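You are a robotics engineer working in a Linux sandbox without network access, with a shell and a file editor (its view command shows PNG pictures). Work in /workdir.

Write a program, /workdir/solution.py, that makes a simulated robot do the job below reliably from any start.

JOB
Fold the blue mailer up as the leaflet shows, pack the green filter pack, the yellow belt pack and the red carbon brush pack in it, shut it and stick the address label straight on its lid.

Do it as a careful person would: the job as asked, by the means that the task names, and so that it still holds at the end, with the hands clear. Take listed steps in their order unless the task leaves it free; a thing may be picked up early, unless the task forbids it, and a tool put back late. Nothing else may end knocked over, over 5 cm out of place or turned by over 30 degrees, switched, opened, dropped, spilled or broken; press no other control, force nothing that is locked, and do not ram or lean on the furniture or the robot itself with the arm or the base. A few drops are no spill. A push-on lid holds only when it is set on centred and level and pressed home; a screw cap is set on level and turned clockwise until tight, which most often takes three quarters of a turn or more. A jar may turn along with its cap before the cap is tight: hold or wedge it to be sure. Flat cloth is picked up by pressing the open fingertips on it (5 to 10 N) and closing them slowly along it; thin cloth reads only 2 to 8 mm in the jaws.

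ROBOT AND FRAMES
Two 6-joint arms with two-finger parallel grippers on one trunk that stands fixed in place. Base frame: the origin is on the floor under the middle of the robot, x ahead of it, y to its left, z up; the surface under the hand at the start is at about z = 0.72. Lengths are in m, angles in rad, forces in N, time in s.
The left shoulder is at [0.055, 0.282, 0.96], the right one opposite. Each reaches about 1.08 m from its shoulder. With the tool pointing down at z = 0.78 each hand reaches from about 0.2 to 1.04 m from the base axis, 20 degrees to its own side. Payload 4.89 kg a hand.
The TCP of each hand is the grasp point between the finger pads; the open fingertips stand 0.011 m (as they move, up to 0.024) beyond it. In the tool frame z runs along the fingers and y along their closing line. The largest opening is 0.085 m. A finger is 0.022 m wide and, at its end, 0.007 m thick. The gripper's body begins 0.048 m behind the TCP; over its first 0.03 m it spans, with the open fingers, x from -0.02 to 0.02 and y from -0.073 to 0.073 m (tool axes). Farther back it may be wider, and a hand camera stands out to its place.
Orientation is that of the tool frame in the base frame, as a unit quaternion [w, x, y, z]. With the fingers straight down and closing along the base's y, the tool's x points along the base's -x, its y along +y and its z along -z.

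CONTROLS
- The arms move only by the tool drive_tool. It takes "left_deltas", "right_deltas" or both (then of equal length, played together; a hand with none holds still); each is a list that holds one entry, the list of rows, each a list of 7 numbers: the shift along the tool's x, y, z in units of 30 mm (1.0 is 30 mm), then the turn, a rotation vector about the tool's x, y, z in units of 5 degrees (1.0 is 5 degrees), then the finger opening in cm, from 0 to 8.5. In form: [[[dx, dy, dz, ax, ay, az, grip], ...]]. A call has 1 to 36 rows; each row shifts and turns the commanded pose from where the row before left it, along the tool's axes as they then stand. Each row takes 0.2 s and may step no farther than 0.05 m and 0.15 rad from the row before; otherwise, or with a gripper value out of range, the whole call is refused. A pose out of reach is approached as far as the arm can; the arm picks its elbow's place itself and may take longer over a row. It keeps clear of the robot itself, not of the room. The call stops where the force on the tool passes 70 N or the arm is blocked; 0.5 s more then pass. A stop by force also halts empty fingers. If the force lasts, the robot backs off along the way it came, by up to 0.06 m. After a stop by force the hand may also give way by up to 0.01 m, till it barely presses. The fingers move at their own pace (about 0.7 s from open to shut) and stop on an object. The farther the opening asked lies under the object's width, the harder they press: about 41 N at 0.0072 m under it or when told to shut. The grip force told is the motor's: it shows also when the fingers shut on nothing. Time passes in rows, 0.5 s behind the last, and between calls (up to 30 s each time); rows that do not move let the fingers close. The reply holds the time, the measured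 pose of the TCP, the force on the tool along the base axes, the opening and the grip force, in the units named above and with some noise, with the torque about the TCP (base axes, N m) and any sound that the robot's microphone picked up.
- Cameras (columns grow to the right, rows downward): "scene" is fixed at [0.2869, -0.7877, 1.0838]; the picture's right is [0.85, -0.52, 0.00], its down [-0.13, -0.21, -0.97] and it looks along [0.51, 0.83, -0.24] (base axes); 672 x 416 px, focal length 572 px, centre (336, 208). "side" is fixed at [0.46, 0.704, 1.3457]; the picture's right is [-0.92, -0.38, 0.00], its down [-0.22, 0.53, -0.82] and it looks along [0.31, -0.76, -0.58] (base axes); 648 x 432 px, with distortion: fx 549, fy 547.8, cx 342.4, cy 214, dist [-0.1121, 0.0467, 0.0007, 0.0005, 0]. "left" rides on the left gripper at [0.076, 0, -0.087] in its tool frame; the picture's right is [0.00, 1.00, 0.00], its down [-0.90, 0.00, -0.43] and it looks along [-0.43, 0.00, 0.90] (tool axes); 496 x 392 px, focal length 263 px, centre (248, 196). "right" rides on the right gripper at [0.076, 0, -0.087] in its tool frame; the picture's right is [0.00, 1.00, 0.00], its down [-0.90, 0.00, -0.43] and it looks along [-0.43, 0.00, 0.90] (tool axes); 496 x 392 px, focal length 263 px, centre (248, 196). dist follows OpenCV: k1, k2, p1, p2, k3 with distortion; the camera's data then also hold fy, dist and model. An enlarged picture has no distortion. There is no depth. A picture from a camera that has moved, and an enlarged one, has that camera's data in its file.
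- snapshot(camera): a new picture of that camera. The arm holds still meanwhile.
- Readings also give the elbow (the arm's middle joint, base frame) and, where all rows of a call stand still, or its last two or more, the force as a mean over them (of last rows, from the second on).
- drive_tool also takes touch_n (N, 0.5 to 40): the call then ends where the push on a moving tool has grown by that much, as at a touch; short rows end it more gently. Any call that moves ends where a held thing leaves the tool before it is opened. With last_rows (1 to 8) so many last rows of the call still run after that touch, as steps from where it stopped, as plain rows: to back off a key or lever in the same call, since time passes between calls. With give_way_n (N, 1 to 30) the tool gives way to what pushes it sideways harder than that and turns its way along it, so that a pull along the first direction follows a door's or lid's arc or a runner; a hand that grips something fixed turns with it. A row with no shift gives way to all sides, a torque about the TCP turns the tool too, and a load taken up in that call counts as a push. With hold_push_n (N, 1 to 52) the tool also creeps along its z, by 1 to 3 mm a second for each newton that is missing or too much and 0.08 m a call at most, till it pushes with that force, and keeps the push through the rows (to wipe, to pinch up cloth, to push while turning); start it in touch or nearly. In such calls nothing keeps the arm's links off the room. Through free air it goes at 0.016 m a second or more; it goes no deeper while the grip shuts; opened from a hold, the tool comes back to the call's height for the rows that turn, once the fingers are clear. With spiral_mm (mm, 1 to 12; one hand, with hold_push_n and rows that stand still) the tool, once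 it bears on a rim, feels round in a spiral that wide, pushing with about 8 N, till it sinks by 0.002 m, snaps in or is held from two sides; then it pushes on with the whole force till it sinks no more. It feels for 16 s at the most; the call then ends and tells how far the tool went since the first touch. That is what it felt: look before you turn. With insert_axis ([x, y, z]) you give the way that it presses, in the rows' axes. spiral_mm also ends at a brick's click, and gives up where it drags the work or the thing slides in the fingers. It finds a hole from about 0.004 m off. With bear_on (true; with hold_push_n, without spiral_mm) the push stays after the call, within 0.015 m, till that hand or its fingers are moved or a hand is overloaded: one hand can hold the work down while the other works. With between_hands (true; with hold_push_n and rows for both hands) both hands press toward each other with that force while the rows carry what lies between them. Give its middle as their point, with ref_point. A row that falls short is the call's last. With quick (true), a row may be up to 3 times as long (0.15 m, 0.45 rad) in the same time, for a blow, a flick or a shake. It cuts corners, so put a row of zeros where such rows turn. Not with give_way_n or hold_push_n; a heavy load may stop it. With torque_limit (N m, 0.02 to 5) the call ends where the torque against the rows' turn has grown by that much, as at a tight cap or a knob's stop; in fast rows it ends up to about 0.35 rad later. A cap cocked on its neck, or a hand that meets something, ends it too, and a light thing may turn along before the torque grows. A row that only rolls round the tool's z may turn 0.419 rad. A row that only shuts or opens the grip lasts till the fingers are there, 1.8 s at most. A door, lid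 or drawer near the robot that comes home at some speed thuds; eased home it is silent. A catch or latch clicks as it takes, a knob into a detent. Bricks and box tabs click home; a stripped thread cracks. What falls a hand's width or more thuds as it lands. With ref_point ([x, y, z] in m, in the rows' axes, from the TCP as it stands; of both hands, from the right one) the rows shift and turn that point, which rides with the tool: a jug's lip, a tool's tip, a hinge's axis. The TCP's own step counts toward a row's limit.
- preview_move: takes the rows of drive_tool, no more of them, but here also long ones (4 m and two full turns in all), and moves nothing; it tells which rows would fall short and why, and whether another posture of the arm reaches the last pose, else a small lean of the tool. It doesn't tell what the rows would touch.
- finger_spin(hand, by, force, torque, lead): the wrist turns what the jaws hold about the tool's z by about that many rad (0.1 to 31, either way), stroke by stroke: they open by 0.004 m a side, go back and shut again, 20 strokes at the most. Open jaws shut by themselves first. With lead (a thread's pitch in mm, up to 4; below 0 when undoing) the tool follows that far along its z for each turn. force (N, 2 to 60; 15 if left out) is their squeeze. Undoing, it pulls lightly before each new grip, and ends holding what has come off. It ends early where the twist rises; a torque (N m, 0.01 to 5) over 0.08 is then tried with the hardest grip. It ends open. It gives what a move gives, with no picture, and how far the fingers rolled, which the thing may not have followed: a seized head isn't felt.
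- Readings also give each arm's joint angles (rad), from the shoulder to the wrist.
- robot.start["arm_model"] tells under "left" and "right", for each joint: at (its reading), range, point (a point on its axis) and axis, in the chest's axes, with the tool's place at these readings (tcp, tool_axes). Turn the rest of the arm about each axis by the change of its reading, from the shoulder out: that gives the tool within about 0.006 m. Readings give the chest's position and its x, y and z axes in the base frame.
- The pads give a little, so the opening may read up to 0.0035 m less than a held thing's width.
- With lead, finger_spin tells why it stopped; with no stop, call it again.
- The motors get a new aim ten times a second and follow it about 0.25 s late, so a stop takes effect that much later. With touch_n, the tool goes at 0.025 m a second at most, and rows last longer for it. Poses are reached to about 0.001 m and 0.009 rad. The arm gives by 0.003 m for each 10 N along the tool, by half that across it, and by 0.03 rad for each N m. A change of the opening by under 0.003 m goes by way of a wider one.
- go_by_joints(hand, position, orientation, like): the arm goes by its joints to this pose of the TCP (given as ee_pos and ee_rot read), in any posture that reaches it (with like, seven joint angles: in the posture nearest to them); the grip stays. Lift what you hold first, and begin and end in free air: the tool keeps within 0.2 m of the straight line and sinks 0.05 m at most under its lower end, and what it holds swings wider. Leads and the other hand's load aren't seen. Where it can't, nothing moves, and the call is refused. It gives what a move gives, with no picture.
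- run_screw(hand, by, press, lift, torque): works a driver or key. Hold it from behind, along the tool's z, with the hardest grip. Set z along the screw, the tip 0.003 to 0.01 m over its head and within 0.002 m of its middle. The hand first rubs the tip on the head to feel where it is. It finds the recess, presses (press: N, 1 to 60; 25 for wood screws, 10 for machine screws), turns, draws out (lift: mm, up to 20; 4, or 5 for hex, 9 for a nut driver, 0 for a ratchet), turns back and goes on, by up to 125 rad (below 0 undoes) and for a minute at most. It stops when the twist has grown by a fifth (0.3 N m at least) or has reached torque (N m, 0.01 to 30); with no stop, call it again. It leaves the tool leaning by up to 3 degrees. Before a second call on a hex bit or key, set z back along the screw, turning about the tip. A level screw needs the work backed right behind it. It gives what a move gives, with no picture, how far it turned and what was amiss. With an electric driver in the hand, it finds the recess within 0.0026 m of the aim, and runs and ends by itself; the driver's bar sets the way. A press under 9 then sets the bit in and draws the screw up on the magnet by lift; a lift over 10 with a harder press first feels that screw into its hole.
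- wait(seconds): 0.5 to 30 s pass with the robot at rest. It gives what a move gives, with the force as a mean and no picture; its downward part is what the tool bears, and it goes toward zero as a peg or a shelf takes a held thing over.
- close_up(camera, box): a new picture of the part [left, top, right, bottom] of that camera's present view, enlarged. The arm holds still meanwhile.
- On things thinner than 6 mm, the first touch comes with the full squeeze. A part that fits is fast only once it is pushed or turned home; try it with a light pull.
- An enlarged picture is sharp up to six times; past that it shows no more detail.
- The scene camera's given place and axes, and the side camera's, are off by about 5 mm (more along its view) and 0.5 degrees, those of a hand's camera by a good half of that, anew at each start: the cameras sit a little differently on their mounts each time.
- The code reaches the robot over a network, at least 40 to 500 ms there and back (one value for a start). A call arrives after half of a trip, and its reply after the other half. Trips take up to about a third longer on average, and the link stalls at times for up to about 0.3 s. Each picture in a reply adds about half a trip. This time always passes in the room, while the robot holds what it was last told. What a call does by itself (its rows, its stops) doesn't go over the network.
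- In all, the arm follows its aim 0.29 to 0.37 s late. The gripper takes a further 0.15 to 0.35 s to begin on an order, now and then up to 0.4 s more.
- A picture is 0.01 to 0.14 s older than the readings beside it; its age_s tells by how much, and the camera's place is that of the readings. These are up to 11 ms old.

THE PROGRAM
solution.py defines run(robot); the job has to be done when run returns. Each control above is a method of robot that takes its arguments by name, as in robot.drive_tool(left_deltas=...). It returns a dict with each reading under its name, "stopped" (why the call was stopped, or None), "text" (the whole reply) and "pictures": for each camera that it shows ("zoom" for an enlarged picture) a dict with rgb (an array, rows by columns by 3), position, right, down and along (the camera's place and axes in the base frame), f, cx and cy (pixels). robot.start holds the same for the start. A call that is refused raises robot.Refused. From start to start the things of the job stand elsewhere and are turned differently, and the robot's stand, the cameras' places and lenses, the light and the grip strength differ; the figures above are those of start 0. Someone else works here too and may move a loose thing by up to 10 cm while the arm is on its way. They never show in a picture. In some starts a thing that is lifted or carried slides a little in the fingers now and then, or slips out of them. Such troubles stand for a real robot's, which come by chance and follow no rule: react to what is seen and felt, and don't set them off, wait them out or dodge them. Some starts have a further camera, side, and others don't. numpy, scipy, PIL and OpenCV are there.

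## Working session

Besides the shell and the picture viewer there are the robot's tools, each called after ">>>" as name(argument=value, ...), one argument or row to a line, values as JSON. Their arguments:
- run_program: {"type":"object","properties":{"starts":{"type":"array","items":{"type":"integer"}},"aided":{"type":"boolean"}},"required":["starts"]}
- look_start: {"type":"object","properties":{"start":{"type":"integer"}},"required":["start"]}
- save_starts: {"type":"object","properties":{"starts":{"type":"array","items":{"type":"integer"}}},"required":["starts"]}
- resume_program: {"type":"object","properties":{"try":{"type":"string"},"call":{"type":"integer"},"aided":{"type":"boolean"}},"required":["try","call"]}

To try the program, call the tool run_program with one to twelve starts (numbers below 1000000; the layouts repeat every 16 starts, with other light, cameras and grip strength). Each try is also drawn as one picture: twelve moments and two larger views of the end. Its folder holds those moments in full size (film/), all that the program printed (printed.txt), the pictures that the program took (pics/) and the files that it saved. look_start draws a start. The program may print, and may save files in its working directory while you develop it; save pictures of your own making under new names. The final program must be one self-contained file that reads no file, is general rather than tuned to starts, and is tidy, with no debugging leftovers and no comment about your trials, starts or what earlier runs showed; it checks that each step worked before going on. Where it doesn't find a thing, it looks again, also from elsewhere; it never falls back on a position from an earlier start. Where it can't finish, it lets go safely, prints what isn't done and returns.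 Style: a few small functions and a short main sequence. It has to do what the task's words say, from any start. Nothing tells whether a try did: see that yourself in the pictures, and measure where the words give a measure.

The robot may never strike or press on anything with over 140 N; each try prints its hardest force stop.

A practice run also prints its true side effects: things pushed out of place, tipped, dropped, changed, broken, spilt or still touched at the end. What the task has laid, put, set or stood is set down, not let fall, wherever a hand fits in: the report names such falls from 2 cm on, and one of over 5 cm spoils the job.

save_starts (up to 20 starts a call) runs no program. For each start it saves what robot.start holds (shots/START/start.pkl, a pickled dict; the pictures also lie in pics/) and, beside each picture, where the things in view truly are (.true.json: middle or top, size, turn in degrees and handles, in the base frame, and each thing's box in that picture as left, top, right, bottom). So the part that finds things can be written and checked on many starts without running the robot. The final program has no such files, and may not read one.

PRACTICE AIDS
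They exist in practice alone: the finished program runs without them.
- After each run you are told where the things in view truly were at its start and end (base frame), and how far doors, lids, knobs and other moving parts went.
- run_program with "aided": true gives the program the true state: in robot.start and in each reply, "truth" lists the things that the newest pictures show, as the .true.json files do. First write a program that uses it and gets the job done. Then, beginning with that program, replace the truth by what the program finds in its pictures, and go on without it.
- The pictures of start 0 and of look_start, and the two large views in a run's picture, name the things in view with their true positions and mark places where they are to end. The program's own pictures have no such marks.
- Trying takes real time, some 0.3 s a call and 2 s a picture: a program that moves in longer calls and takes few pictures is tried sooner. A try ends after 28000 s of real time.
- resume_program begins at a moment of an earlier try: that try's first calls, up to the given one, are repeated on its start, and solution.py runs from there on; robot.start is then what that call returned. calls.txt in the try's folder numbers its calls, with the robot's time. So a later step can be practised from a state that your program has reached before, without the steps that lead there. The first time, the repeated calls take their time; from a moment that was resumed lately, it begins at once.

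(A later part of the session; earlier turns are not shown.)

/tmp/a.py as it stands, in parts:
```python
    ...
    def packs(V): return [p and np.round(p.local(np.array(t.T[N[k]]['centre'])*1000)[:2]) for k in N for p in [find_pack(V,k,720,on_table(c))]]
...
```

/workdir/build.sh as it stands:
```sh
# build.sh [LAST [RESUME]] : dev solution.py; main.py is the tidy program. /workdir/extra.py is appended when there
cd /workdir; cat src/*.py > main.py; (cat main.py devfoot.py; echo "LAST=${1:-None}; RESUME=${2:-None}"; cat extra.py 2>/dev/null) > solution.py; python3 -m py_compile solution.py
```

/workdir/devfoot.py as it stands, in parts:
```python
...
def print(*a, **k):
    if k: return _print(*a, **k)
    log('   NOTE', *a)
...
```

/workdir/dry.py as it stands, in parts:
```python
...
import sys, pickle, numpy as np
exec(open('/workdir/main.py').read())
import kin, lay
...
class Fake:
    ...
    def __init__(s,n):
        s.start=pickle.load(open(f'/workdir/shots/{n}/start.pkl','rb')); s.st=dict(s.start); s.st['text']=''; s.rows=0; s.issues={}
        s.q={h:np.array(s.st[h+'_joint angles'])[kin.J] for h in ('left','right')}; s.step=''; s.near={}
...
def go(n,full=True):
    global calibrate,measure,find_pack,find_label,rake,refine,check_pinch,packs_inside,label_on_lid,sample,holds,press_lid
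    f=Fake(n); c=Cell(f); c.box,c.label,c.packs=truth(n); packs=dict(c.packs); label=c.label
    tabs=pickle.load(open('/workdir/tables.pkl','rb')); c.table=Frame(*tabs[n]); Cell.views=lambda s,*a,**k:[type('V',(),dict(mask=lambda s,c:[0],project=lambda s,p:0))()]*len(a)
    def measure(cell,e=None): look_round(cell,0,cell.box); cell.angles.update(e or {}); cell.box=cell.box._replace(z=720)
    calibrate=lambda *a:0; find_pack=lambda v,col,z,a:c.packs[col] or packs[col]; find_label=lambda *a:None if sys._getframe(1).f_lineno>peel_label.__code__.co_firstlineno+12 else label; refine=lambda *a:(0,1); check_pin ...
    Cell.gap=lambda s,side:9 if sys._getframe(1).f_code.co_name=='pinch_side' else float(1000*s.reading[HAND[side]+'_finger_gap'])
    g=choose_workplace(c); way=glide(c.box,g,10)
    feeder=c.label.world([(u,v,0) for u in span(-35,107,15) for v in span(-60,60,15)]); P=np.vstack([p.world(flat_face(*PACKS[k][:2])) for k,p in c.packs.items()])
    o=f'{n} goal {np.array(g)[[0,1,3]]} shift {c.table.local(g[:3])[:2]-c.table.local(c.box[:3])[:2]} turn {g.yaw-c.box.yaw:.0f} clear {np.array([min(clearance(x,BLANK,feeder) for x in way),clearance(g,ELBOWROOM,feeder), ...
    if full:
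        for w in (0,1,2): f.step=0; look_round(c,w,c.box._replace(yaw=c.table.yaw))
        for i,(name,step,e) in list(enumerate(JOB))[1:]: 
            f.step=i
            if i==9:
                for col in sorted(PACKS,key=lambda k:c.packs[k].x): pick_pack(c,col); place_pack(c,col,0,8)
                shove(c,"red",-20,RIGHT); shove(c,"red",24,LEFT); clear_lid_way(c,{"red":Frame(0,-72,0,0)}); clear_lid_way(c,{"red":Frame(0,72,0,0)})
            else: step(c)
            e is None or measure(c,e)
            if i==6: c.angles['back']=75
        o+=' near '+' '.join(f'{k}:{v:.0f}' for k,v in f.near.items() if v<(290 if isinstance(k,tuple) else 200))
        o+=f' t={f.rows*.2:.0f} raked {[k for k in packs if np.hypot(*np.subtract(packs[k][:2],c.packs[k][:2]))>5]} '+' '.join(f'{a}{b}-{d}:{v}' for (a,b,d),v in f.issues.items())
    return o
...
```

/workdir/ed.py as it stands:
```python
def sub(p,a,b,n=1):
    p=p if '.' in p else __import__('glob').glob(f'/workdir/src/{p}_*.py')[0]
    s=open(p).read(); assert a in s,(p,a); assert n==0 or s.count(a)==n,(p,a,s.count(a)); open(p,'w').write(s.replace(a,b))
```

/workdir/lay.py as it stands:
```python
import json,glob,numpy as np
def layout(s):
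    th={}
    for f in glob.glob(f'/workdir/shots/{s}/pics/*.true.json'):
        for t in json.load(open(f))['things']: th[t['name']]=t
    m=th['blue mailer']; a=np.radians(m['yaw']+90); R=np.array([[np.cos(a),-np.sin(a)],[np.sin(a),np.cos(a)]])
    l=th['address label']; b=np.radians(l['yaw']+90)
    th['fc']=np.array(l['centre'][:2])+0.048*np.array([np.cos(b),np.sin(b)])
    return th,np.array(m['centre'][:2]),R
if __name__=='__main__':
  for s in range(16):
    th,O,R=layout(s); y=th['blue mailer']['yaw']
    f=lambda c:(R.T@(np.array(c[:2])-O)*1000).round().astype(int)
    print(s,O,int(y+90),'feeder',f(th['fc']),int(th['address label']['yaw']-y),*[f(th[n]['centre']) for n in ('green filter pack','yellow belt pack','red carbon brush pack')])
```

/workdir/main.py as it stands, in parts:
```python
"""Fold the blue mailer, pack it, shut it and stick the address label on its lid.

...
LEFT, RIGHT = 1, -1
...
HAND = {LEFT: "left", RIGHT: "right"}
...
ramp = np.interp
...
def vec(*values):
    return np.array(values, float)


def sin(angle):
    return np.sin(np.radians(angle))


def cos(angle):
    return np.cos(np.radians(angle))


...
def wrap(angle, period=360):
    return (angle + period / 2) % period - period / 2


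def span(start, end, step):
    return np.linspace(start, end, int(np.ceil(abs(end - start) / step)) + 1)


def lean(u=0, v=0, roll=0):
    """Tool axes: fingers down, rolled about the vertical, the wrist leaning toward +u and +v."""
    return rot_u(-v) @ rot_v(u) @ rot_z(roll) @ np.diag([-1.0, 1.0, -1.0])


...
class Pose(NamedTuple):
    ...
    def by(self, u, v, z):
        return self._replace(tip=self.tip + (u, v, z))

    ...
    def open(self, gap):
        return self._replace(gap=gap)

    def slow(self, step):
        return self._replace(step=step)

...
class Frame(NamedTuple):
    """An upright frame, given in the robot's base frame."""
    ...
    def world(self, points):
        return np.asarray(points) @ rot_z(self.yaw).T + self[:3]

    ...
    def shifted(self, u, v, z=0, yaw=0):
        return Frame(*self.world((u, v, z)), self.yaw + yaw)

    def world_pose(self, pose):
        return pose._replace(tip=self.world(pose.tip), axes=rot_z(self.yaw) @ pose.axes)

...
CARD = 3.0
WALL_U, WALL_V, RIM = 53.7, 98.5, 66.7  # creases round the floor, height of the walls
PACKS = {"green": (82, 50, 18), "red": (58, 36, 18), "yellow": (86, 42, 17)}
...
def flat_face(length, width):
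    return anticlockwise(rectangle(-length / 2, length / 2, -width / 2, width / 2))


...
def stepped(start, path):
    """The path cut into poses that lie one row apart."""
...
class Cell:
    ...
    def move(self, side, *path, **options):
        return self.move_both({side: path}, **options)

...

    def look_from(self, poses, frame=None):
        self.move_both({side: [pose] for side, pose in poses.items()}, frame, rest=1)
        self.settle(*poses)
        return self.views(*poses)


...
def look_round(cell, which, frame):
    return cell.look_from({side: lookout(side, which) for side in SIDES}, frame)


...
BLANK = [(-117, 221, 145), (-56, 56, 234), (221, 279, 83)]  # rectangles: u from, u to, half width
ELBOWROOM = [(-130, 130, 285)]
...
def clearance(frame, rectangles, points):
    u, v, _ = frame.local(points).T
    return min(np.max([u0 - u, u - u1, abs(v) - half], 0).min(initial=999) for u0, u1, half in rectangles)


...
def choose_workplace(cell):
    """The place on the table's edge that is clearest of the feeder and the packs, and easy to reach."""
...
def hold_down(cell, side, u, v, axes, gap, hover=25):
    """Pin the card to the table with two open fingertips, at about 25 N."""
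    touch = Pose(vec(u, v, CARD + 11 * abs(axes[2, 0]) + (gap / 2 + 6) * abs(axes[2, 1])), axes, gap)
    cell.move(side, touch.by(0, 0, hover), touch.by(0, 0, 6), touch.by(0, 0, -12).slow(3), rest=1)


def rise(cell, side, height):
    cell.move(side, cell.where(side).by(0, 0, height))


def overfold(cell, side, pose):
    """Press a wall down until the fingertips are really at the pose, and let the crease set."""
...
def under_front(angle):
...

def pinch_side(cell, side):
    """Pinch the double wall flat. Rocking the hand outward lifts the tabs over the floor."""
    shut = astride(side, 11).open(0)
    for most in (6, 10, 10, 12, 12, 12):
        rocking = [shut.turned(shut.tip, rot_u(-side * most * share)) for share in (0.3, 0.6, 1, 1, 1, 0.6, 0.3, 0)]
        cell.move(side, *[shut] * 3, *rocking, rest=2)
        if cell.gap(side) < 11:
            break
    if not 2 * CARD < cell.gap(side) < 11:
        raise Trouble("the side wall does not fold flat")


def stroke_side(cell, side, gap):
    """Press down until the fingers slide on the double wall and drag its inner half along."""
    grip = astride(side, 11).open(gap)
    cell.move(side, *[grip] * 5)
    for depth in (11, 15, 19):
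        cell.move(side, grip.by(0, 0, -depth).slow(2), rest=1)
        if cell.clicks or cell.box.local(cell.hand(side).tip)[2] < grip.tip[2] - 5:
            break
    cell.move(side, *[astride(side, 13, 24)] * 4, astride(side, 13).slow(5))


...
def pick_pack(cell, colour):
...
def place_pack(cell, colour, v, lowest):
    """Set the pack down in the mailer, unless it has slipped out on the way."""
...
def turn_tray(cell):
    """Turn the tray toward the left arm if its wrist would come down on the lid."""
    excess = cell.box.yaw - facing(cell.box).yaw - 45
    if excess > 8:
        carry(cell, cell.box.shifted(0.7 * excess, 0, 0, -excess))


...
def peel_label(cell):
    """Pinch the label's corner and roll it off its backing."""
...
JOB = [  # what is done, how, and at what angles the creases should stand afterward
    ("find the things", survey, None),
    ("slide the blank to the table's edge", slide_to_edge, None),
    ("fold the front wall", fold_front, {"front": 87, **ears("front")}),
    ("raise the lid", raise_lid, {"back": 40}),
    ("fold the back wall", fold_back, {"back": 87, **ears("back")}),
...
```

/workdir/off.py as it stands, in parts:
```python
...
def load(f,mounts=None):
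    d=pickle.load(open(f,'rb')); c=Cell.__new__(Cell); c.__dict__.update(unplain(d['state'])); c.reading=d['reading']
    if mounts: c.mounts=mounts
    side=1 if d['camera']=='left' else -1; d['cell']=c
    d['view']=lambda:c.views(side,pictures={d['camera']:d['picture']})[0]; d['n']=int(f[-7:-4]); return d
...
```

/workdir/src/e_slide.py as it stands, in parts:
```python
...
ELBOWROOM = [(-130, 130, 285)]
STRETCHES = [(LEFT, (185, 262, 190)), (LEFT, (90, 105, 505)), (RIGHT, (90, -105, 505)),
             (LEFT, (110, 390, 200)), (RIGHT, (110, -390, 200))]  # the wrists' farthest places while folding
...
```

```bash
cd /workdir && python3 - <<'E'
from ed import sub
sub('f','''def under_front(angle):
    axes = lean(ramp(angle, [45, 100], [-45, 0]), -8)
    push, along = vec(sin(angle), 0, cos(angle)), vec(-cos(angle), 0, sin(angle))
    hinge = vec(-WALL_U, -50, CARD / 2) - push * CARD / 2 + 11 * axes[:, 0]
''','''def under_front(side, angle):
    axes = lean(ramp(angle, [45, 100], [-45, 0]), side * 8)
    push, along = vec(sin(angle), 0, cos(angle)), vec(-cos(angle), 0, sin(angle))
    hinge = vec(-WALL_U, side * 50, CARD / 2) - push * CARD / 2 + 11 * axes[:, 0]
''')
sub('f','''    hold_down(cell, LEFT, 64, 25, lean(0, 35, -90), 65)
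    below, above = under_front(-5), Pose(vec(-9, -50, 47), lean(0, -8), 0, 6)
    cell.move(RIGHT, below.by(-35, 0, 120), below.by(-35, 0, 0), *map(under_front, span(-5, 130, 7)), above, rest=1)
    overfold(cell, RIGHT, above.by(3, 0, -11.5))
    upright = under_front(95)
    cell.move(RIGHT, above, *map(under_front, span(130, 95, 10)), upright.by(-25, 0, 0).slow(8), upright.by(-25, 0, 50))
    rise(cell, LEFT, 130)
''','''    side = nearer_hand(cell)
    under = partial(under_front, side)
    before, above = Pose(under(-5).tip - (35, 0, 0), lean(-25, side * 8)), Pose(vec(-9, side * 50, 47), lean(0, side * 8), 0, 6)
    hold_down(cell, -side, 64, -side * 25, lean(0, -side * 35, side * 90), 65)
    cell.move(side, before.by(0, 0, 120), before, *map(under, span(-5, 130, 7)), above, rest=1)
    overfold(cell, side, above.by(3, 0, -11.5))
    cell.move(side, above, *map(under, span(130, 95, 10)), under(95).by(-25, 0, 0).slow(8), under(95).by(-25, 0, 50))
    rise(cell, -side, 130)
''')
sub('f','''def carry(cell, goal):
    """Slide the mailer over the table by its front wall."""
    side, goal = LEFT if cell.box.y > 0 else RIGHT, goal._replace(z=cell.box.z)
''','''def nearer_hand(cell):
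    return LEFT if cell.box.y > 0 else RIGHT


def carry(cell, goal):
    """Slide the mailer over the table by its front wall."""
    side, goal = nearer_hand(cell), goal._replace(z=cell.box.z)
''')
E
./build.sh; cat > dry2.py <<'E'
"""offline: exact reach margin / trunk distance / arm distance per step (analytic)"""
import sys, pickle, numpy as np
exec(open('/workdir/main.py').read())
import lay
np.set_printoptions(precision=0, suppress=True, linewidth=200)
def truth(s):
    th,O,R=lay.layout(s); F=lambda n,dz,dy=0:Frame(*(np.array(th[n]['centre'][:2])*1000),dz,wrap(th[n]['yaw']+dy))
    return F('blue mailer',720,90),F('address label',795,90),{n.split()[0]:F(n,720) for n in ('green filter pack','red carbon brush pack','yellow belt pack')}
def exact(side,pose):
    M=np.diag([1,side,1.]); z=M@pose.axes[:,2]; W=M@pose.tip-266*z; S=vec(60,420,960); d=(W-S)[:2]
    a=np.arctan2(d[1],d[0])+np.arcsin(min(153/np.hypot(*d),1)); fw=vec(np.cos(a),np.sin(a),0); sd=vec(-fw[1],fw[0],0)
    ax=np.cross(sd,z); ax/=np.linalg.norm(ax); w2=W+100*ax
    return 818-np.hypot((w2-S)@fw,w2[2]-S[2]), np.hypot(*w2[:2])
class Dry(Cell):
    def __init__(s,n):
        super().__init__(type('R',(),dict(start=pickle.load(open(f'/workdir/shots/{n}/start.pkl','rb'))))); s.rec={}; s.step=0
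    def hand(s,side,gap=None): return s.aim[side] if hasattr(s,'aim') else super().hand(side,gap)
    def gap(s,side): return 9 if sys._getframe(1).f_code.co_name=='pinch_side' else 20
    def views(s,*a,**k): return [type('V',(),dict(mask=lambda s,c:[0],project=lambda s,p:0))()]*len(a)
    def move_both(s,paths,frame=None,rest=0,**o):
        f=sys._getframe(1)
        while f.f_code.co_name in ('move','look_from'): f=f.f_back
        if f.f_code.co_name=='stroke_side': s.clicks=1
        for side,path in paths.items():
            for p in stepped(s.aim[side],[(frame or s.box).world_pose(p) for p in path]):
                m,b=exact(side,p); k=f'{s.step}{HAND[side][0]}:{f.f_code.co_name}'; r=s.rec.get(k,(999,999)); s.rec[k]=(min(r[0],m),min(r[1],b)); s.aim[side]=p
        return True
def go(n,dyaw=-4):
    global calibrate,measure,find_pack,find_label,refine,check_pinch,label_on_lid,sample,holds
    c=Dry(n); c.box,c.label,c.packs=truth(n); label=c.label; c.table=Frame(*pickle.load(open('/workdir/tables.pkl','rb'))[n])
    def measure(cell,e=()): look_round(cell,0,cell.box); look_round(cell,1,cell.box); cell.angles.update(e); cell.box=cell.box._replace(z=720)
    calibrate=lambda *a:0; find_pack=lambda v,col,z,a:c.packs[col]; find_label=lambda *a:None if sys._getframe(1).f_lineno>peel_label.__code__.co_firstlineno+12 else label
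    refine=lambda *a:(0,1); check_pinch=lambda *a:0; sample=lambda *a:np.ones(1); label_on_lid=lambda c:c.box.shifted(0,-18,66); holds=lambda *a:True
    g=choose_workplace(c); feeder=c.label.world([(u,v,0) for u in span(-35,107,15) for v in span(-60,60,15)]); P=np.vstack([p.world(flat_face(*PACKS[k][:2])) for k,p in c.packs.items()])
    o=f'{n} goal {np.array(g)[[0,1,3]]} turn {g.yaw-c.table.yaw:.0f} clear {np.array([clearance(g,ELBOWROOM,feeder),clearance(g,BLANK,P)])}'
    for w in (0,1,2): look_round(c,w,c.box._replace(yaw=c.table.yaw))
    for i,(name,step,e) in list(enumerate(JOB))[1:]:
        c.step=i
        if i==9:
            turn_tray(c)
            for col in sorted(PACKS,key=lambda k:c.packs[k].x): pick_pack(c,col); place_pack(c,col,0,8)
            c.box=g
        else:
            try: step(c)
            except Trouble as t: o+=f' T{i}'
        if i==1: c.box=c.box.shifted(5,0)
        if i==3: c.box=c.box.shifted(4,-4,0,dyaw)
        e is None or measure(c,e)
        if i==6: c.angles['back']=75
    return o+' REACH '+' '.join(f'{k}{v[0]:.0f}' for k,v in c.rec.items() if v[0]<25)+' BODY '+' '.join(f'{k}{v[1]:.0f}' for k,v in c.rec.items() if v[1]<265)
if __name__=='__main__':
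    for n in [int(a) for a in sys.argv[1:]] or range(16): print(go(n))
E
python3 dry2.py; python3 - <<'E'
exec(open('/workdir/dry2.py').read().split("if __name__")[0])
print(exact(LEFT,Frame(755,14,720,-9).world_pose(Pose(vec(224.2,146,70.7),lean(-10,50)))), exact(RIGHT,Frame(596,123,720,0).world_pose(Pose(vec(-147,-48,-12),lean(-45,-8)))), exact(LEFT,Frame(563,-211,720,39).world_pose(Pose(vec(-91,206,102),lean(-45,0)))))
E
```

```text
0 goal [647.  -1.  -5.] turn -5 clear [10. 11.] REACH  BODY 
1 goal [696. -33.   4.] turn 5 clear [28. 29.] REACH 12r:fold_tuck17 BODY 
2 goal [692.  68.   0.] turn 0 clear [19.  8.] REACH 12r:fold_tuck-15 BODY 
3 goal [650.   6.  -0.] turn 0 clear [93. 51.] REACH 9l:travel24 9l:pick_pack24 BODY 
4 goal [641. -55.   0.] turn 0 clear [111.  31.] REACH  BODY 
5 goal [645. -43.   0.] turn 0 clear [10. 16.] REACH  BODY 
6 goal [646.  -4.   0.] turn 0 clear [21. 24.] REACH  BODY 
7 goal [599. 120.  -0.] turn 0 clear [10. 15.] REACH  BODY 
8 goal [742.   5.   0.] turn 0 clear [89. 98.] REACH 4l:fold_back17 12r:fold_tuck-31 BODY 
9 goal [700. -63.   0.] turn 0 clear [31. 31.] REACH  BODY 
10 goal [694. -10.   0.] turn 0 clear [126.  25.] REACH 12r:fold_tuck16 BODY 
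11 goal [ 609. -117.   40.] turn -5 clear [19. 22.] REACH 11r:fold_wing-29 BODY 
12 goal [ 556. -208.   40.] turn -5 clear [47. 30.] REACH  BODY 5l:fold_ears257 8l:roll_side259 9l:travel263 10l:fold_wing250 10l:look_round247
13 goal [689. -52.  -1.] turn 0 clear [40. 51.] REACH  BODY 
14 goal [641. 148.  -5.] turn -5 clear [11. 14.] REACH 12r:fold_tuck-3 BODY 
15 goal [700. -86.  -5.] turn -5 clear [15. 25.] REACH 4l:fold_back8 8l:push_lid25 BODY 
(np.float64(1.1185087230617228), np.float64(941.9742342445678)) (np.float64(391.68110612938926), np.float64(209.46738949521895)) (np.float64(263.98185917607657), np.float64(221.45210261951297))
```

```bash
cd /workdir && sed -i "s/        if i==6: c.angles\['back'\]=75/        if i in (6,8): c.angles['back']=75 if i==6 else 91/" dry2.py && sed -i 's/if v\[0\]<25/if v[0]<35/' dry2.py && python3 - <<'E'
from ed import sub
sub('f','span(cell.angles["back"] - 15, 70, 8)','span(cell.angles["back"] - 11, 70, 8)')
E
./build.sh; python3 dry2.py 1 2 3 8 9 10 11 13 14 15; sed -i 's/(LEFT, (185, 262, 190))/(LEFT, (210, 262, 190))/' src/e_slide.py; ./build.sh; python3 dry2.py | cut -c1-150
```

```text
1 goal [696. -33.   4.] turn 5 clear [28. 29.] REACH  BODY 
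2 goal [692.  68.   0.] turn 0 clear [19.  8.] REACH  BODY 
3 goal [650.   6.  -0.] turn 0 clear [93. 51.] REACH 9l:travel24 9l:pick_pack24 BODY 
8 goal [742.   5.   0.] turn 0 clear [89. 98.] REACH 4l:fold_back17 BODY 
9 goal [700. -63.   0.] turn 0 clear [31. 31.] REACH  BODY 
10 goal [694. -10.   0.] turn 0 clear [126.  25.] REACH 9l:travel34 9l:pick_pack34 BODY 
11 goal [ 609. -117.   40.] turn -5 clear [19. 22.] REACH 11r:fold_wing-5 BODY 
13 goal [689. -52.  -1.] turn 0 clear [40. 51.] REACH  BODY 
14 goal [641. 148.  -5.] turn -5 clear [11. 14.] REACH  BODY 
15 goal [700. -86.  -5.] turn -5 clear [15. 25.] REACH 3l:raise_lid25 4l:fold_back11 8l:push_lid25 BODY 
0 goal [647.  -1.  -5.] turn -5 clear [10. 11.] REACH  BODY 
1 goal [696. -33.   4.] turn 5 clear [28. 29.] REACH  BODY 
2 goal [692.  68.   0.] turn 0 clear [19.  8.] REACH  BODY 
3 goal [650.  36.  -0.] turn 0 clear [93. 43.] REACH 9l:travel24 9l:pick_pack24 BODY 
4 goal [641. -35.   5.] turn 5 clear [85. 31.] REACH  BODY 
5 goal [645. -43.   0.] turn 0 clear [10. 16.] REACH  BODY 
6 goal [646.  -4.   0.] turn 0 clear [21. 24.] REACH  BODY 
7 goal [599. 120.  -0.] turn 0 clear [10. 15.] REACH  BODY 
8 goal [742.  55.   0.] turn 0 clear [89. 48.] REACH 4l:fold_back19 7r:push_lid34 9l:travel28 12r:fold_tuck34 13r:tuck_lid_in17 BODY 
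9 goal [700. -63.   0.] turn 0 clear [31. 31.] REACH  BODY 
10 goal [694. -10.   0.] turn 0 clear [126.  25.] REACH 9l:travel34 9l:pick_pack34 BODY 
11 goal [ 609. -117.   40.] turn -5 clear [19. 22.] REACH 11r:fold_wing-5 BODY 
12 goal [ 556. -208.   40.] turn -5 clear [47. 30.] REACH  BODY 5l:fold_ears257 8l:roll_side259 9l:travel263 10l:fold_wing227 10l:look_round228
13 goal [689. -72.   4.] turn 5 clear [16. 66.] REACH  BODY 
14 goal [641. 148.  -5.] turn -5 clear [11. 14.] REACH  BODY 
15 goal [700. -46.   5.] turn 5 clear [12.  9.] REACH  BODY 
```

```bash
cd /workdir && ls && wc -l src/*.py
```

```text
__pycache__
base.py
build.sh
dev.py
devfoot.py
dry.py
dry2.py
ed.py
ev2.py
exp.py
extra.py
geo.py
good_082.py
kin.py
last.sh
lat.py
lay.py
main.py
mont.py
off.py
ortho0.png
paths.py
pics
proto.py
runs
sheet.sh
shots
sm.sh
solution.py
src
start0
steps.py
summ.py
t_arm.py
t_arm2.py
t_ear.py
t_ear2.py
t_house.py
t_lab.py
t_lab2.py
t_meas.py
t_reach.py
t_roll.py
t_start.py
t_track.py
t_tuck.py
tables.pkl
tail.sh
top.py
  200 src/a_base.py
  239 src/b_vision.py
  101 src/c_motion.py
   91 src/d_survey.py
   71 src/e_slide.py
  289 src/f_fold.py
  181 src/g_pack.py
  105 src/h_shut.py
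   78 src/i_label.py
   82 src/z_main.py
 1437 total
```

```bash
cd /workdir && cat src/e_slide.py src/z_main.py
```

```text
# ---------------------------------------------------------------- sliding the blank to the table's edge

EDGE_U = -87  # where the table's edge is to lie, so that a finger gets under the front wall
BLANK = [(-117, 221, 145), (-56, 56, 234), (221, 279, 83)]  # rectangles: u from, u to, half width
ELBOWROOM = [(-130, 130, 285)]
STRETCHES = [(LEFT, (210, 262, 190)), (LEFT, (90, 105, 505)), (RIGHT, (90, -105, 505)),
             (LEFT, (110, 390, 200)), (RIGHT, (110, -390, 200))]  # the wrists' farthest places while folding


def clearance(frame, rectangles, points):
    u, v, _ = frame.local(points).T
    return min(np.max([u0 - u, u - u1, abs(v) - half], 0).min(initial=999) for u0, u1, half in rectangles)


def between(start, end, share):
    return Frame(*(start + share * vec(end.x - start.x, end.y - start.y, 0, wrap(end.yaw - start.yaw))))


def glide(start, end, step):
    """Frames on the way from one to the other; the blank's sides move by about a step between them."""
    length = np.hypot(end.x - start.x, end.y - start.y) + 2.4 * abs(wrap(end.yaw - start.yaw))
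    return [between(start, end, share) for share in span(0, 1, step / max(length, step))[1:]]


def choose_workplace(cell):
    """The place on the table's edge that is clearest of the feeder and the packs, and easy to reach."""
    feeder = cell.label.world([(u, v, 0) for u in span(-35, 107, 15) for v in span(-60, 60, 15)])
    packs = np.vstack([np.zeros((0, 3))] + [pack.world(flat_face(*PACKS[colour][:2]))
                                           for colour, pack in cell.packs.items() if pack])

    def cost(place):
        way = glide(cell.box, place, 20)
        stretch = max(overreach(side, place.world(wrist)) for side, wrist in STRETCHES)
        lacks = (15 - min(clearance(frame, BLANK, feeder) for frame in way), 10 - clearance(place, ELBOWROOM, feeder),
                 10 - min(clearance(frame, BLANK, packs) for frame in way), 25 - clearance(place, BLANK, packs), stretch)
        return np.maximum(lacks, 0) @ (10, 10, 1, 1, 2) + 0.2 * stretch + abs(place.yaw - cell.table.yaw)

    return min((cell.table.shifted(-EDGE_U, v, 0, turn) for v in span(-180, 180, 10) for turn in (-5, 0, 5)), key=cost)


def drag(cell, goal):
    """Press a fingertip of each hand on the blank and carry it along."""
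    tips = {side: Pose(vec(0, side * 135, CARD), lean(-8, side * 8)) for side in SIDES}
    views = cell.look_from({side: tip.by(0, 0, 50) for side, tip in tips.items()})
    if refine(views, "blue", placed(mailer_faces({})), cell.box, (3, 3, 0.5, 1))[1] < 0.35:
        raise Trouble("the blank has been moved")
    cell.move_both({side: [tip.by(0, 0, 4).slow(15)] for side, tip in tips.items()})
    cell.move_both({side: [tip.by(0, 0, 4)] for side, tip in tips.items()}, rest=5, hold_push_n=10)
    cell.settle(*SIDES)
    table = np.mean([cell.aim[side].tip[2] for side in SIDES]) - CARD - 1.5
    held = {side: cell.where(side) for side in SIDES}
    way = glide(cell.box, goal, 7)
    cell.move_both({side: [frame.world_pose(pose) for frame in way] for side, pose in held.items()},
                   BASE, rest=1, hold_push_n=10)
    cell.settle(*SIDES)
    cell.box = goal._replace(z=table)
    cell.move_both({side: [cell.where(side).by(0, 0, 40)] for side in SIDES})


def slide_to_edge(cell):
    goal = cell.workplace = choose_workplace(cell)
    for excess in (0, 0.6, 0.6, 0.6, 0.3, 0.3):  # the card lags behind the fingers
        drag(cell, between(cell.box, goal, 1 + excess))
        measure(cell)
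        u, v, _ = goal.local(cell.box[:3])
        if abs(u) < 6 and abs(v) < 15 and abs(wrap(cell.box.yaw - goal.yaw)) < 3:
            calibrate(cell, look_round(cell, 0, cell.box) + look_round(cell, 1, cell.box), 0.1)
            return
    raise Trouble("the blank did not slide to the table's edge")


# ---------------------------------------------------------------- the job

def creases(side, angle, *parts):
    return {f"{HAND[side]} {part}": angle for part in parts}


def ears(wall):
    return {f"{name} {wall} ear": -17 for name in HAND.values()}


JOB = [  # what is done, how, and at what angles the creases should stand afterward
    ("find the things", survey, None),
    ("slide the blank to the table's edge", slide_to_edge, None),
    ("fold the front wall", fold_front, {"front": 87, **ears("front")}),
    ("raise the lid", raise_lid, {"back": 40}),
    ("fold the back wall", fold_back, {"back": 87, **ears("back")}),
    ("fold the left ears", partial(fold_ears, side=LEFT), creases(LEFT, 88, "front ear", "back ear")),
    ("fold the right ears", partial(fold_ears, side=RIGHT), creases(RIGHT, 88, "front ear", "back ear")),
    ("lock the right wall", partial(lock_side, side=RIGHT), creases(RIGHT, 90, "outer", "top", "inner")),
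    ("lock the left wall", partial(lock_side, side=LEFT), creases(LEFT, 90, "outer", "top", "inner")),
    ("put the packs in", pack_mailer, {}),
    ("fold the left wing", partial(fold_wing, side=LEFT), creases(LEFT, 90, "wing")),
    ("fold the right wing", partial(fold_wing, side=RIGHT), creases(RIGHT, 90, "wing")),
    ("fold the tuck", fold_tuck, {"tuck": 75, "lid": -3}),
    ("tuck the lid in", tuck_lid_in, {"lid": 77, "tuck": 98}),
    ("press the lid shut", press_lid, {"lid": 90, "tuck": 90}),
    ("peel the label", peel_label, None),
    ("lay the label on the lid", lay_label, None),
    ("press the label down", press_label, None)]


def let_go(cell):
    """Set down what is carried, open the fingers and draw the hands up, one that holds card last."""
    cell.settle(*SIDES)
    if cell.laden:
        cell.laden, pose = False, cell.where(LEFT, BASE)
        cell.move(LEFT, pose.by(0, 0, TABLE_HEIGHT + GRIP_HEIGHT - pose.tip[2]).slow(5), frame=BASE, touch_n=4)
    for side in sorted(SIDES, key=lambda side: 0.8 < cell.gap(side) < 12):
        pose = cell.where(side, BASE).open(min(cell.gap(side) + 30, 85))
        with suppress(Trouble):
            cell.move(side, *[pose] * 4, pose.back(25).by(0, 0, 90).slow(15), frame=BASE)


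def bring_back(cell):
    """Carry the open mailer back if it has been pushed out of place."""
    if cell.angles.get("front", 0) < 75 or cell.angles.get("lid", 0) > 45:
        return
    if not near(cell.workplace, 40)(cell.box) or abs(wrap(cell.box.yaw - cell.workplace.yaw)) > 15:
        carry(cell, cell.workplace)


def attempt(cell, action, expected):
    """Carry out a step and check it; after a failure, let go and see how things stand."""
    try:
        bring_back(cell)
        action(cell)
        if expected is not None:
            measure(cell, expected)
            hidden = {name: angle for name, angle in expected.items() if name.endswith(("top", "inner", "tuck"))}
            for name, angle in expected.items():
                if name not in hidden and angle > 0 and cell.angles[name] < angle - (5 if name.endswith("wing") else 14):
                    raise Trouble(f"the {name} crease stands at {cell.angles[name]:.0f} degrees")
            cell.angles.update(hidden)
        return True
    except (Trouble, cell.robot.Refused) as trouble:
        print("Trouble:", trouble)
    with suppress(Trouble, cell.robot.Refused):
        let_go(cell)
        if cell.table:
            measure(cell, expected or {})
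    return False


def run(robot):
    cell = Cell(robot)
    for done, (_, action, expected) in enumerate(JOB):
        if not any(attempt(cell, action, expected) for _ in range(3)):
            print("Not done:", "; ".join(name for name, *_ in JOB[done:]))
            return
    print("The mailer is folded, packed, shut and labelled.")
```

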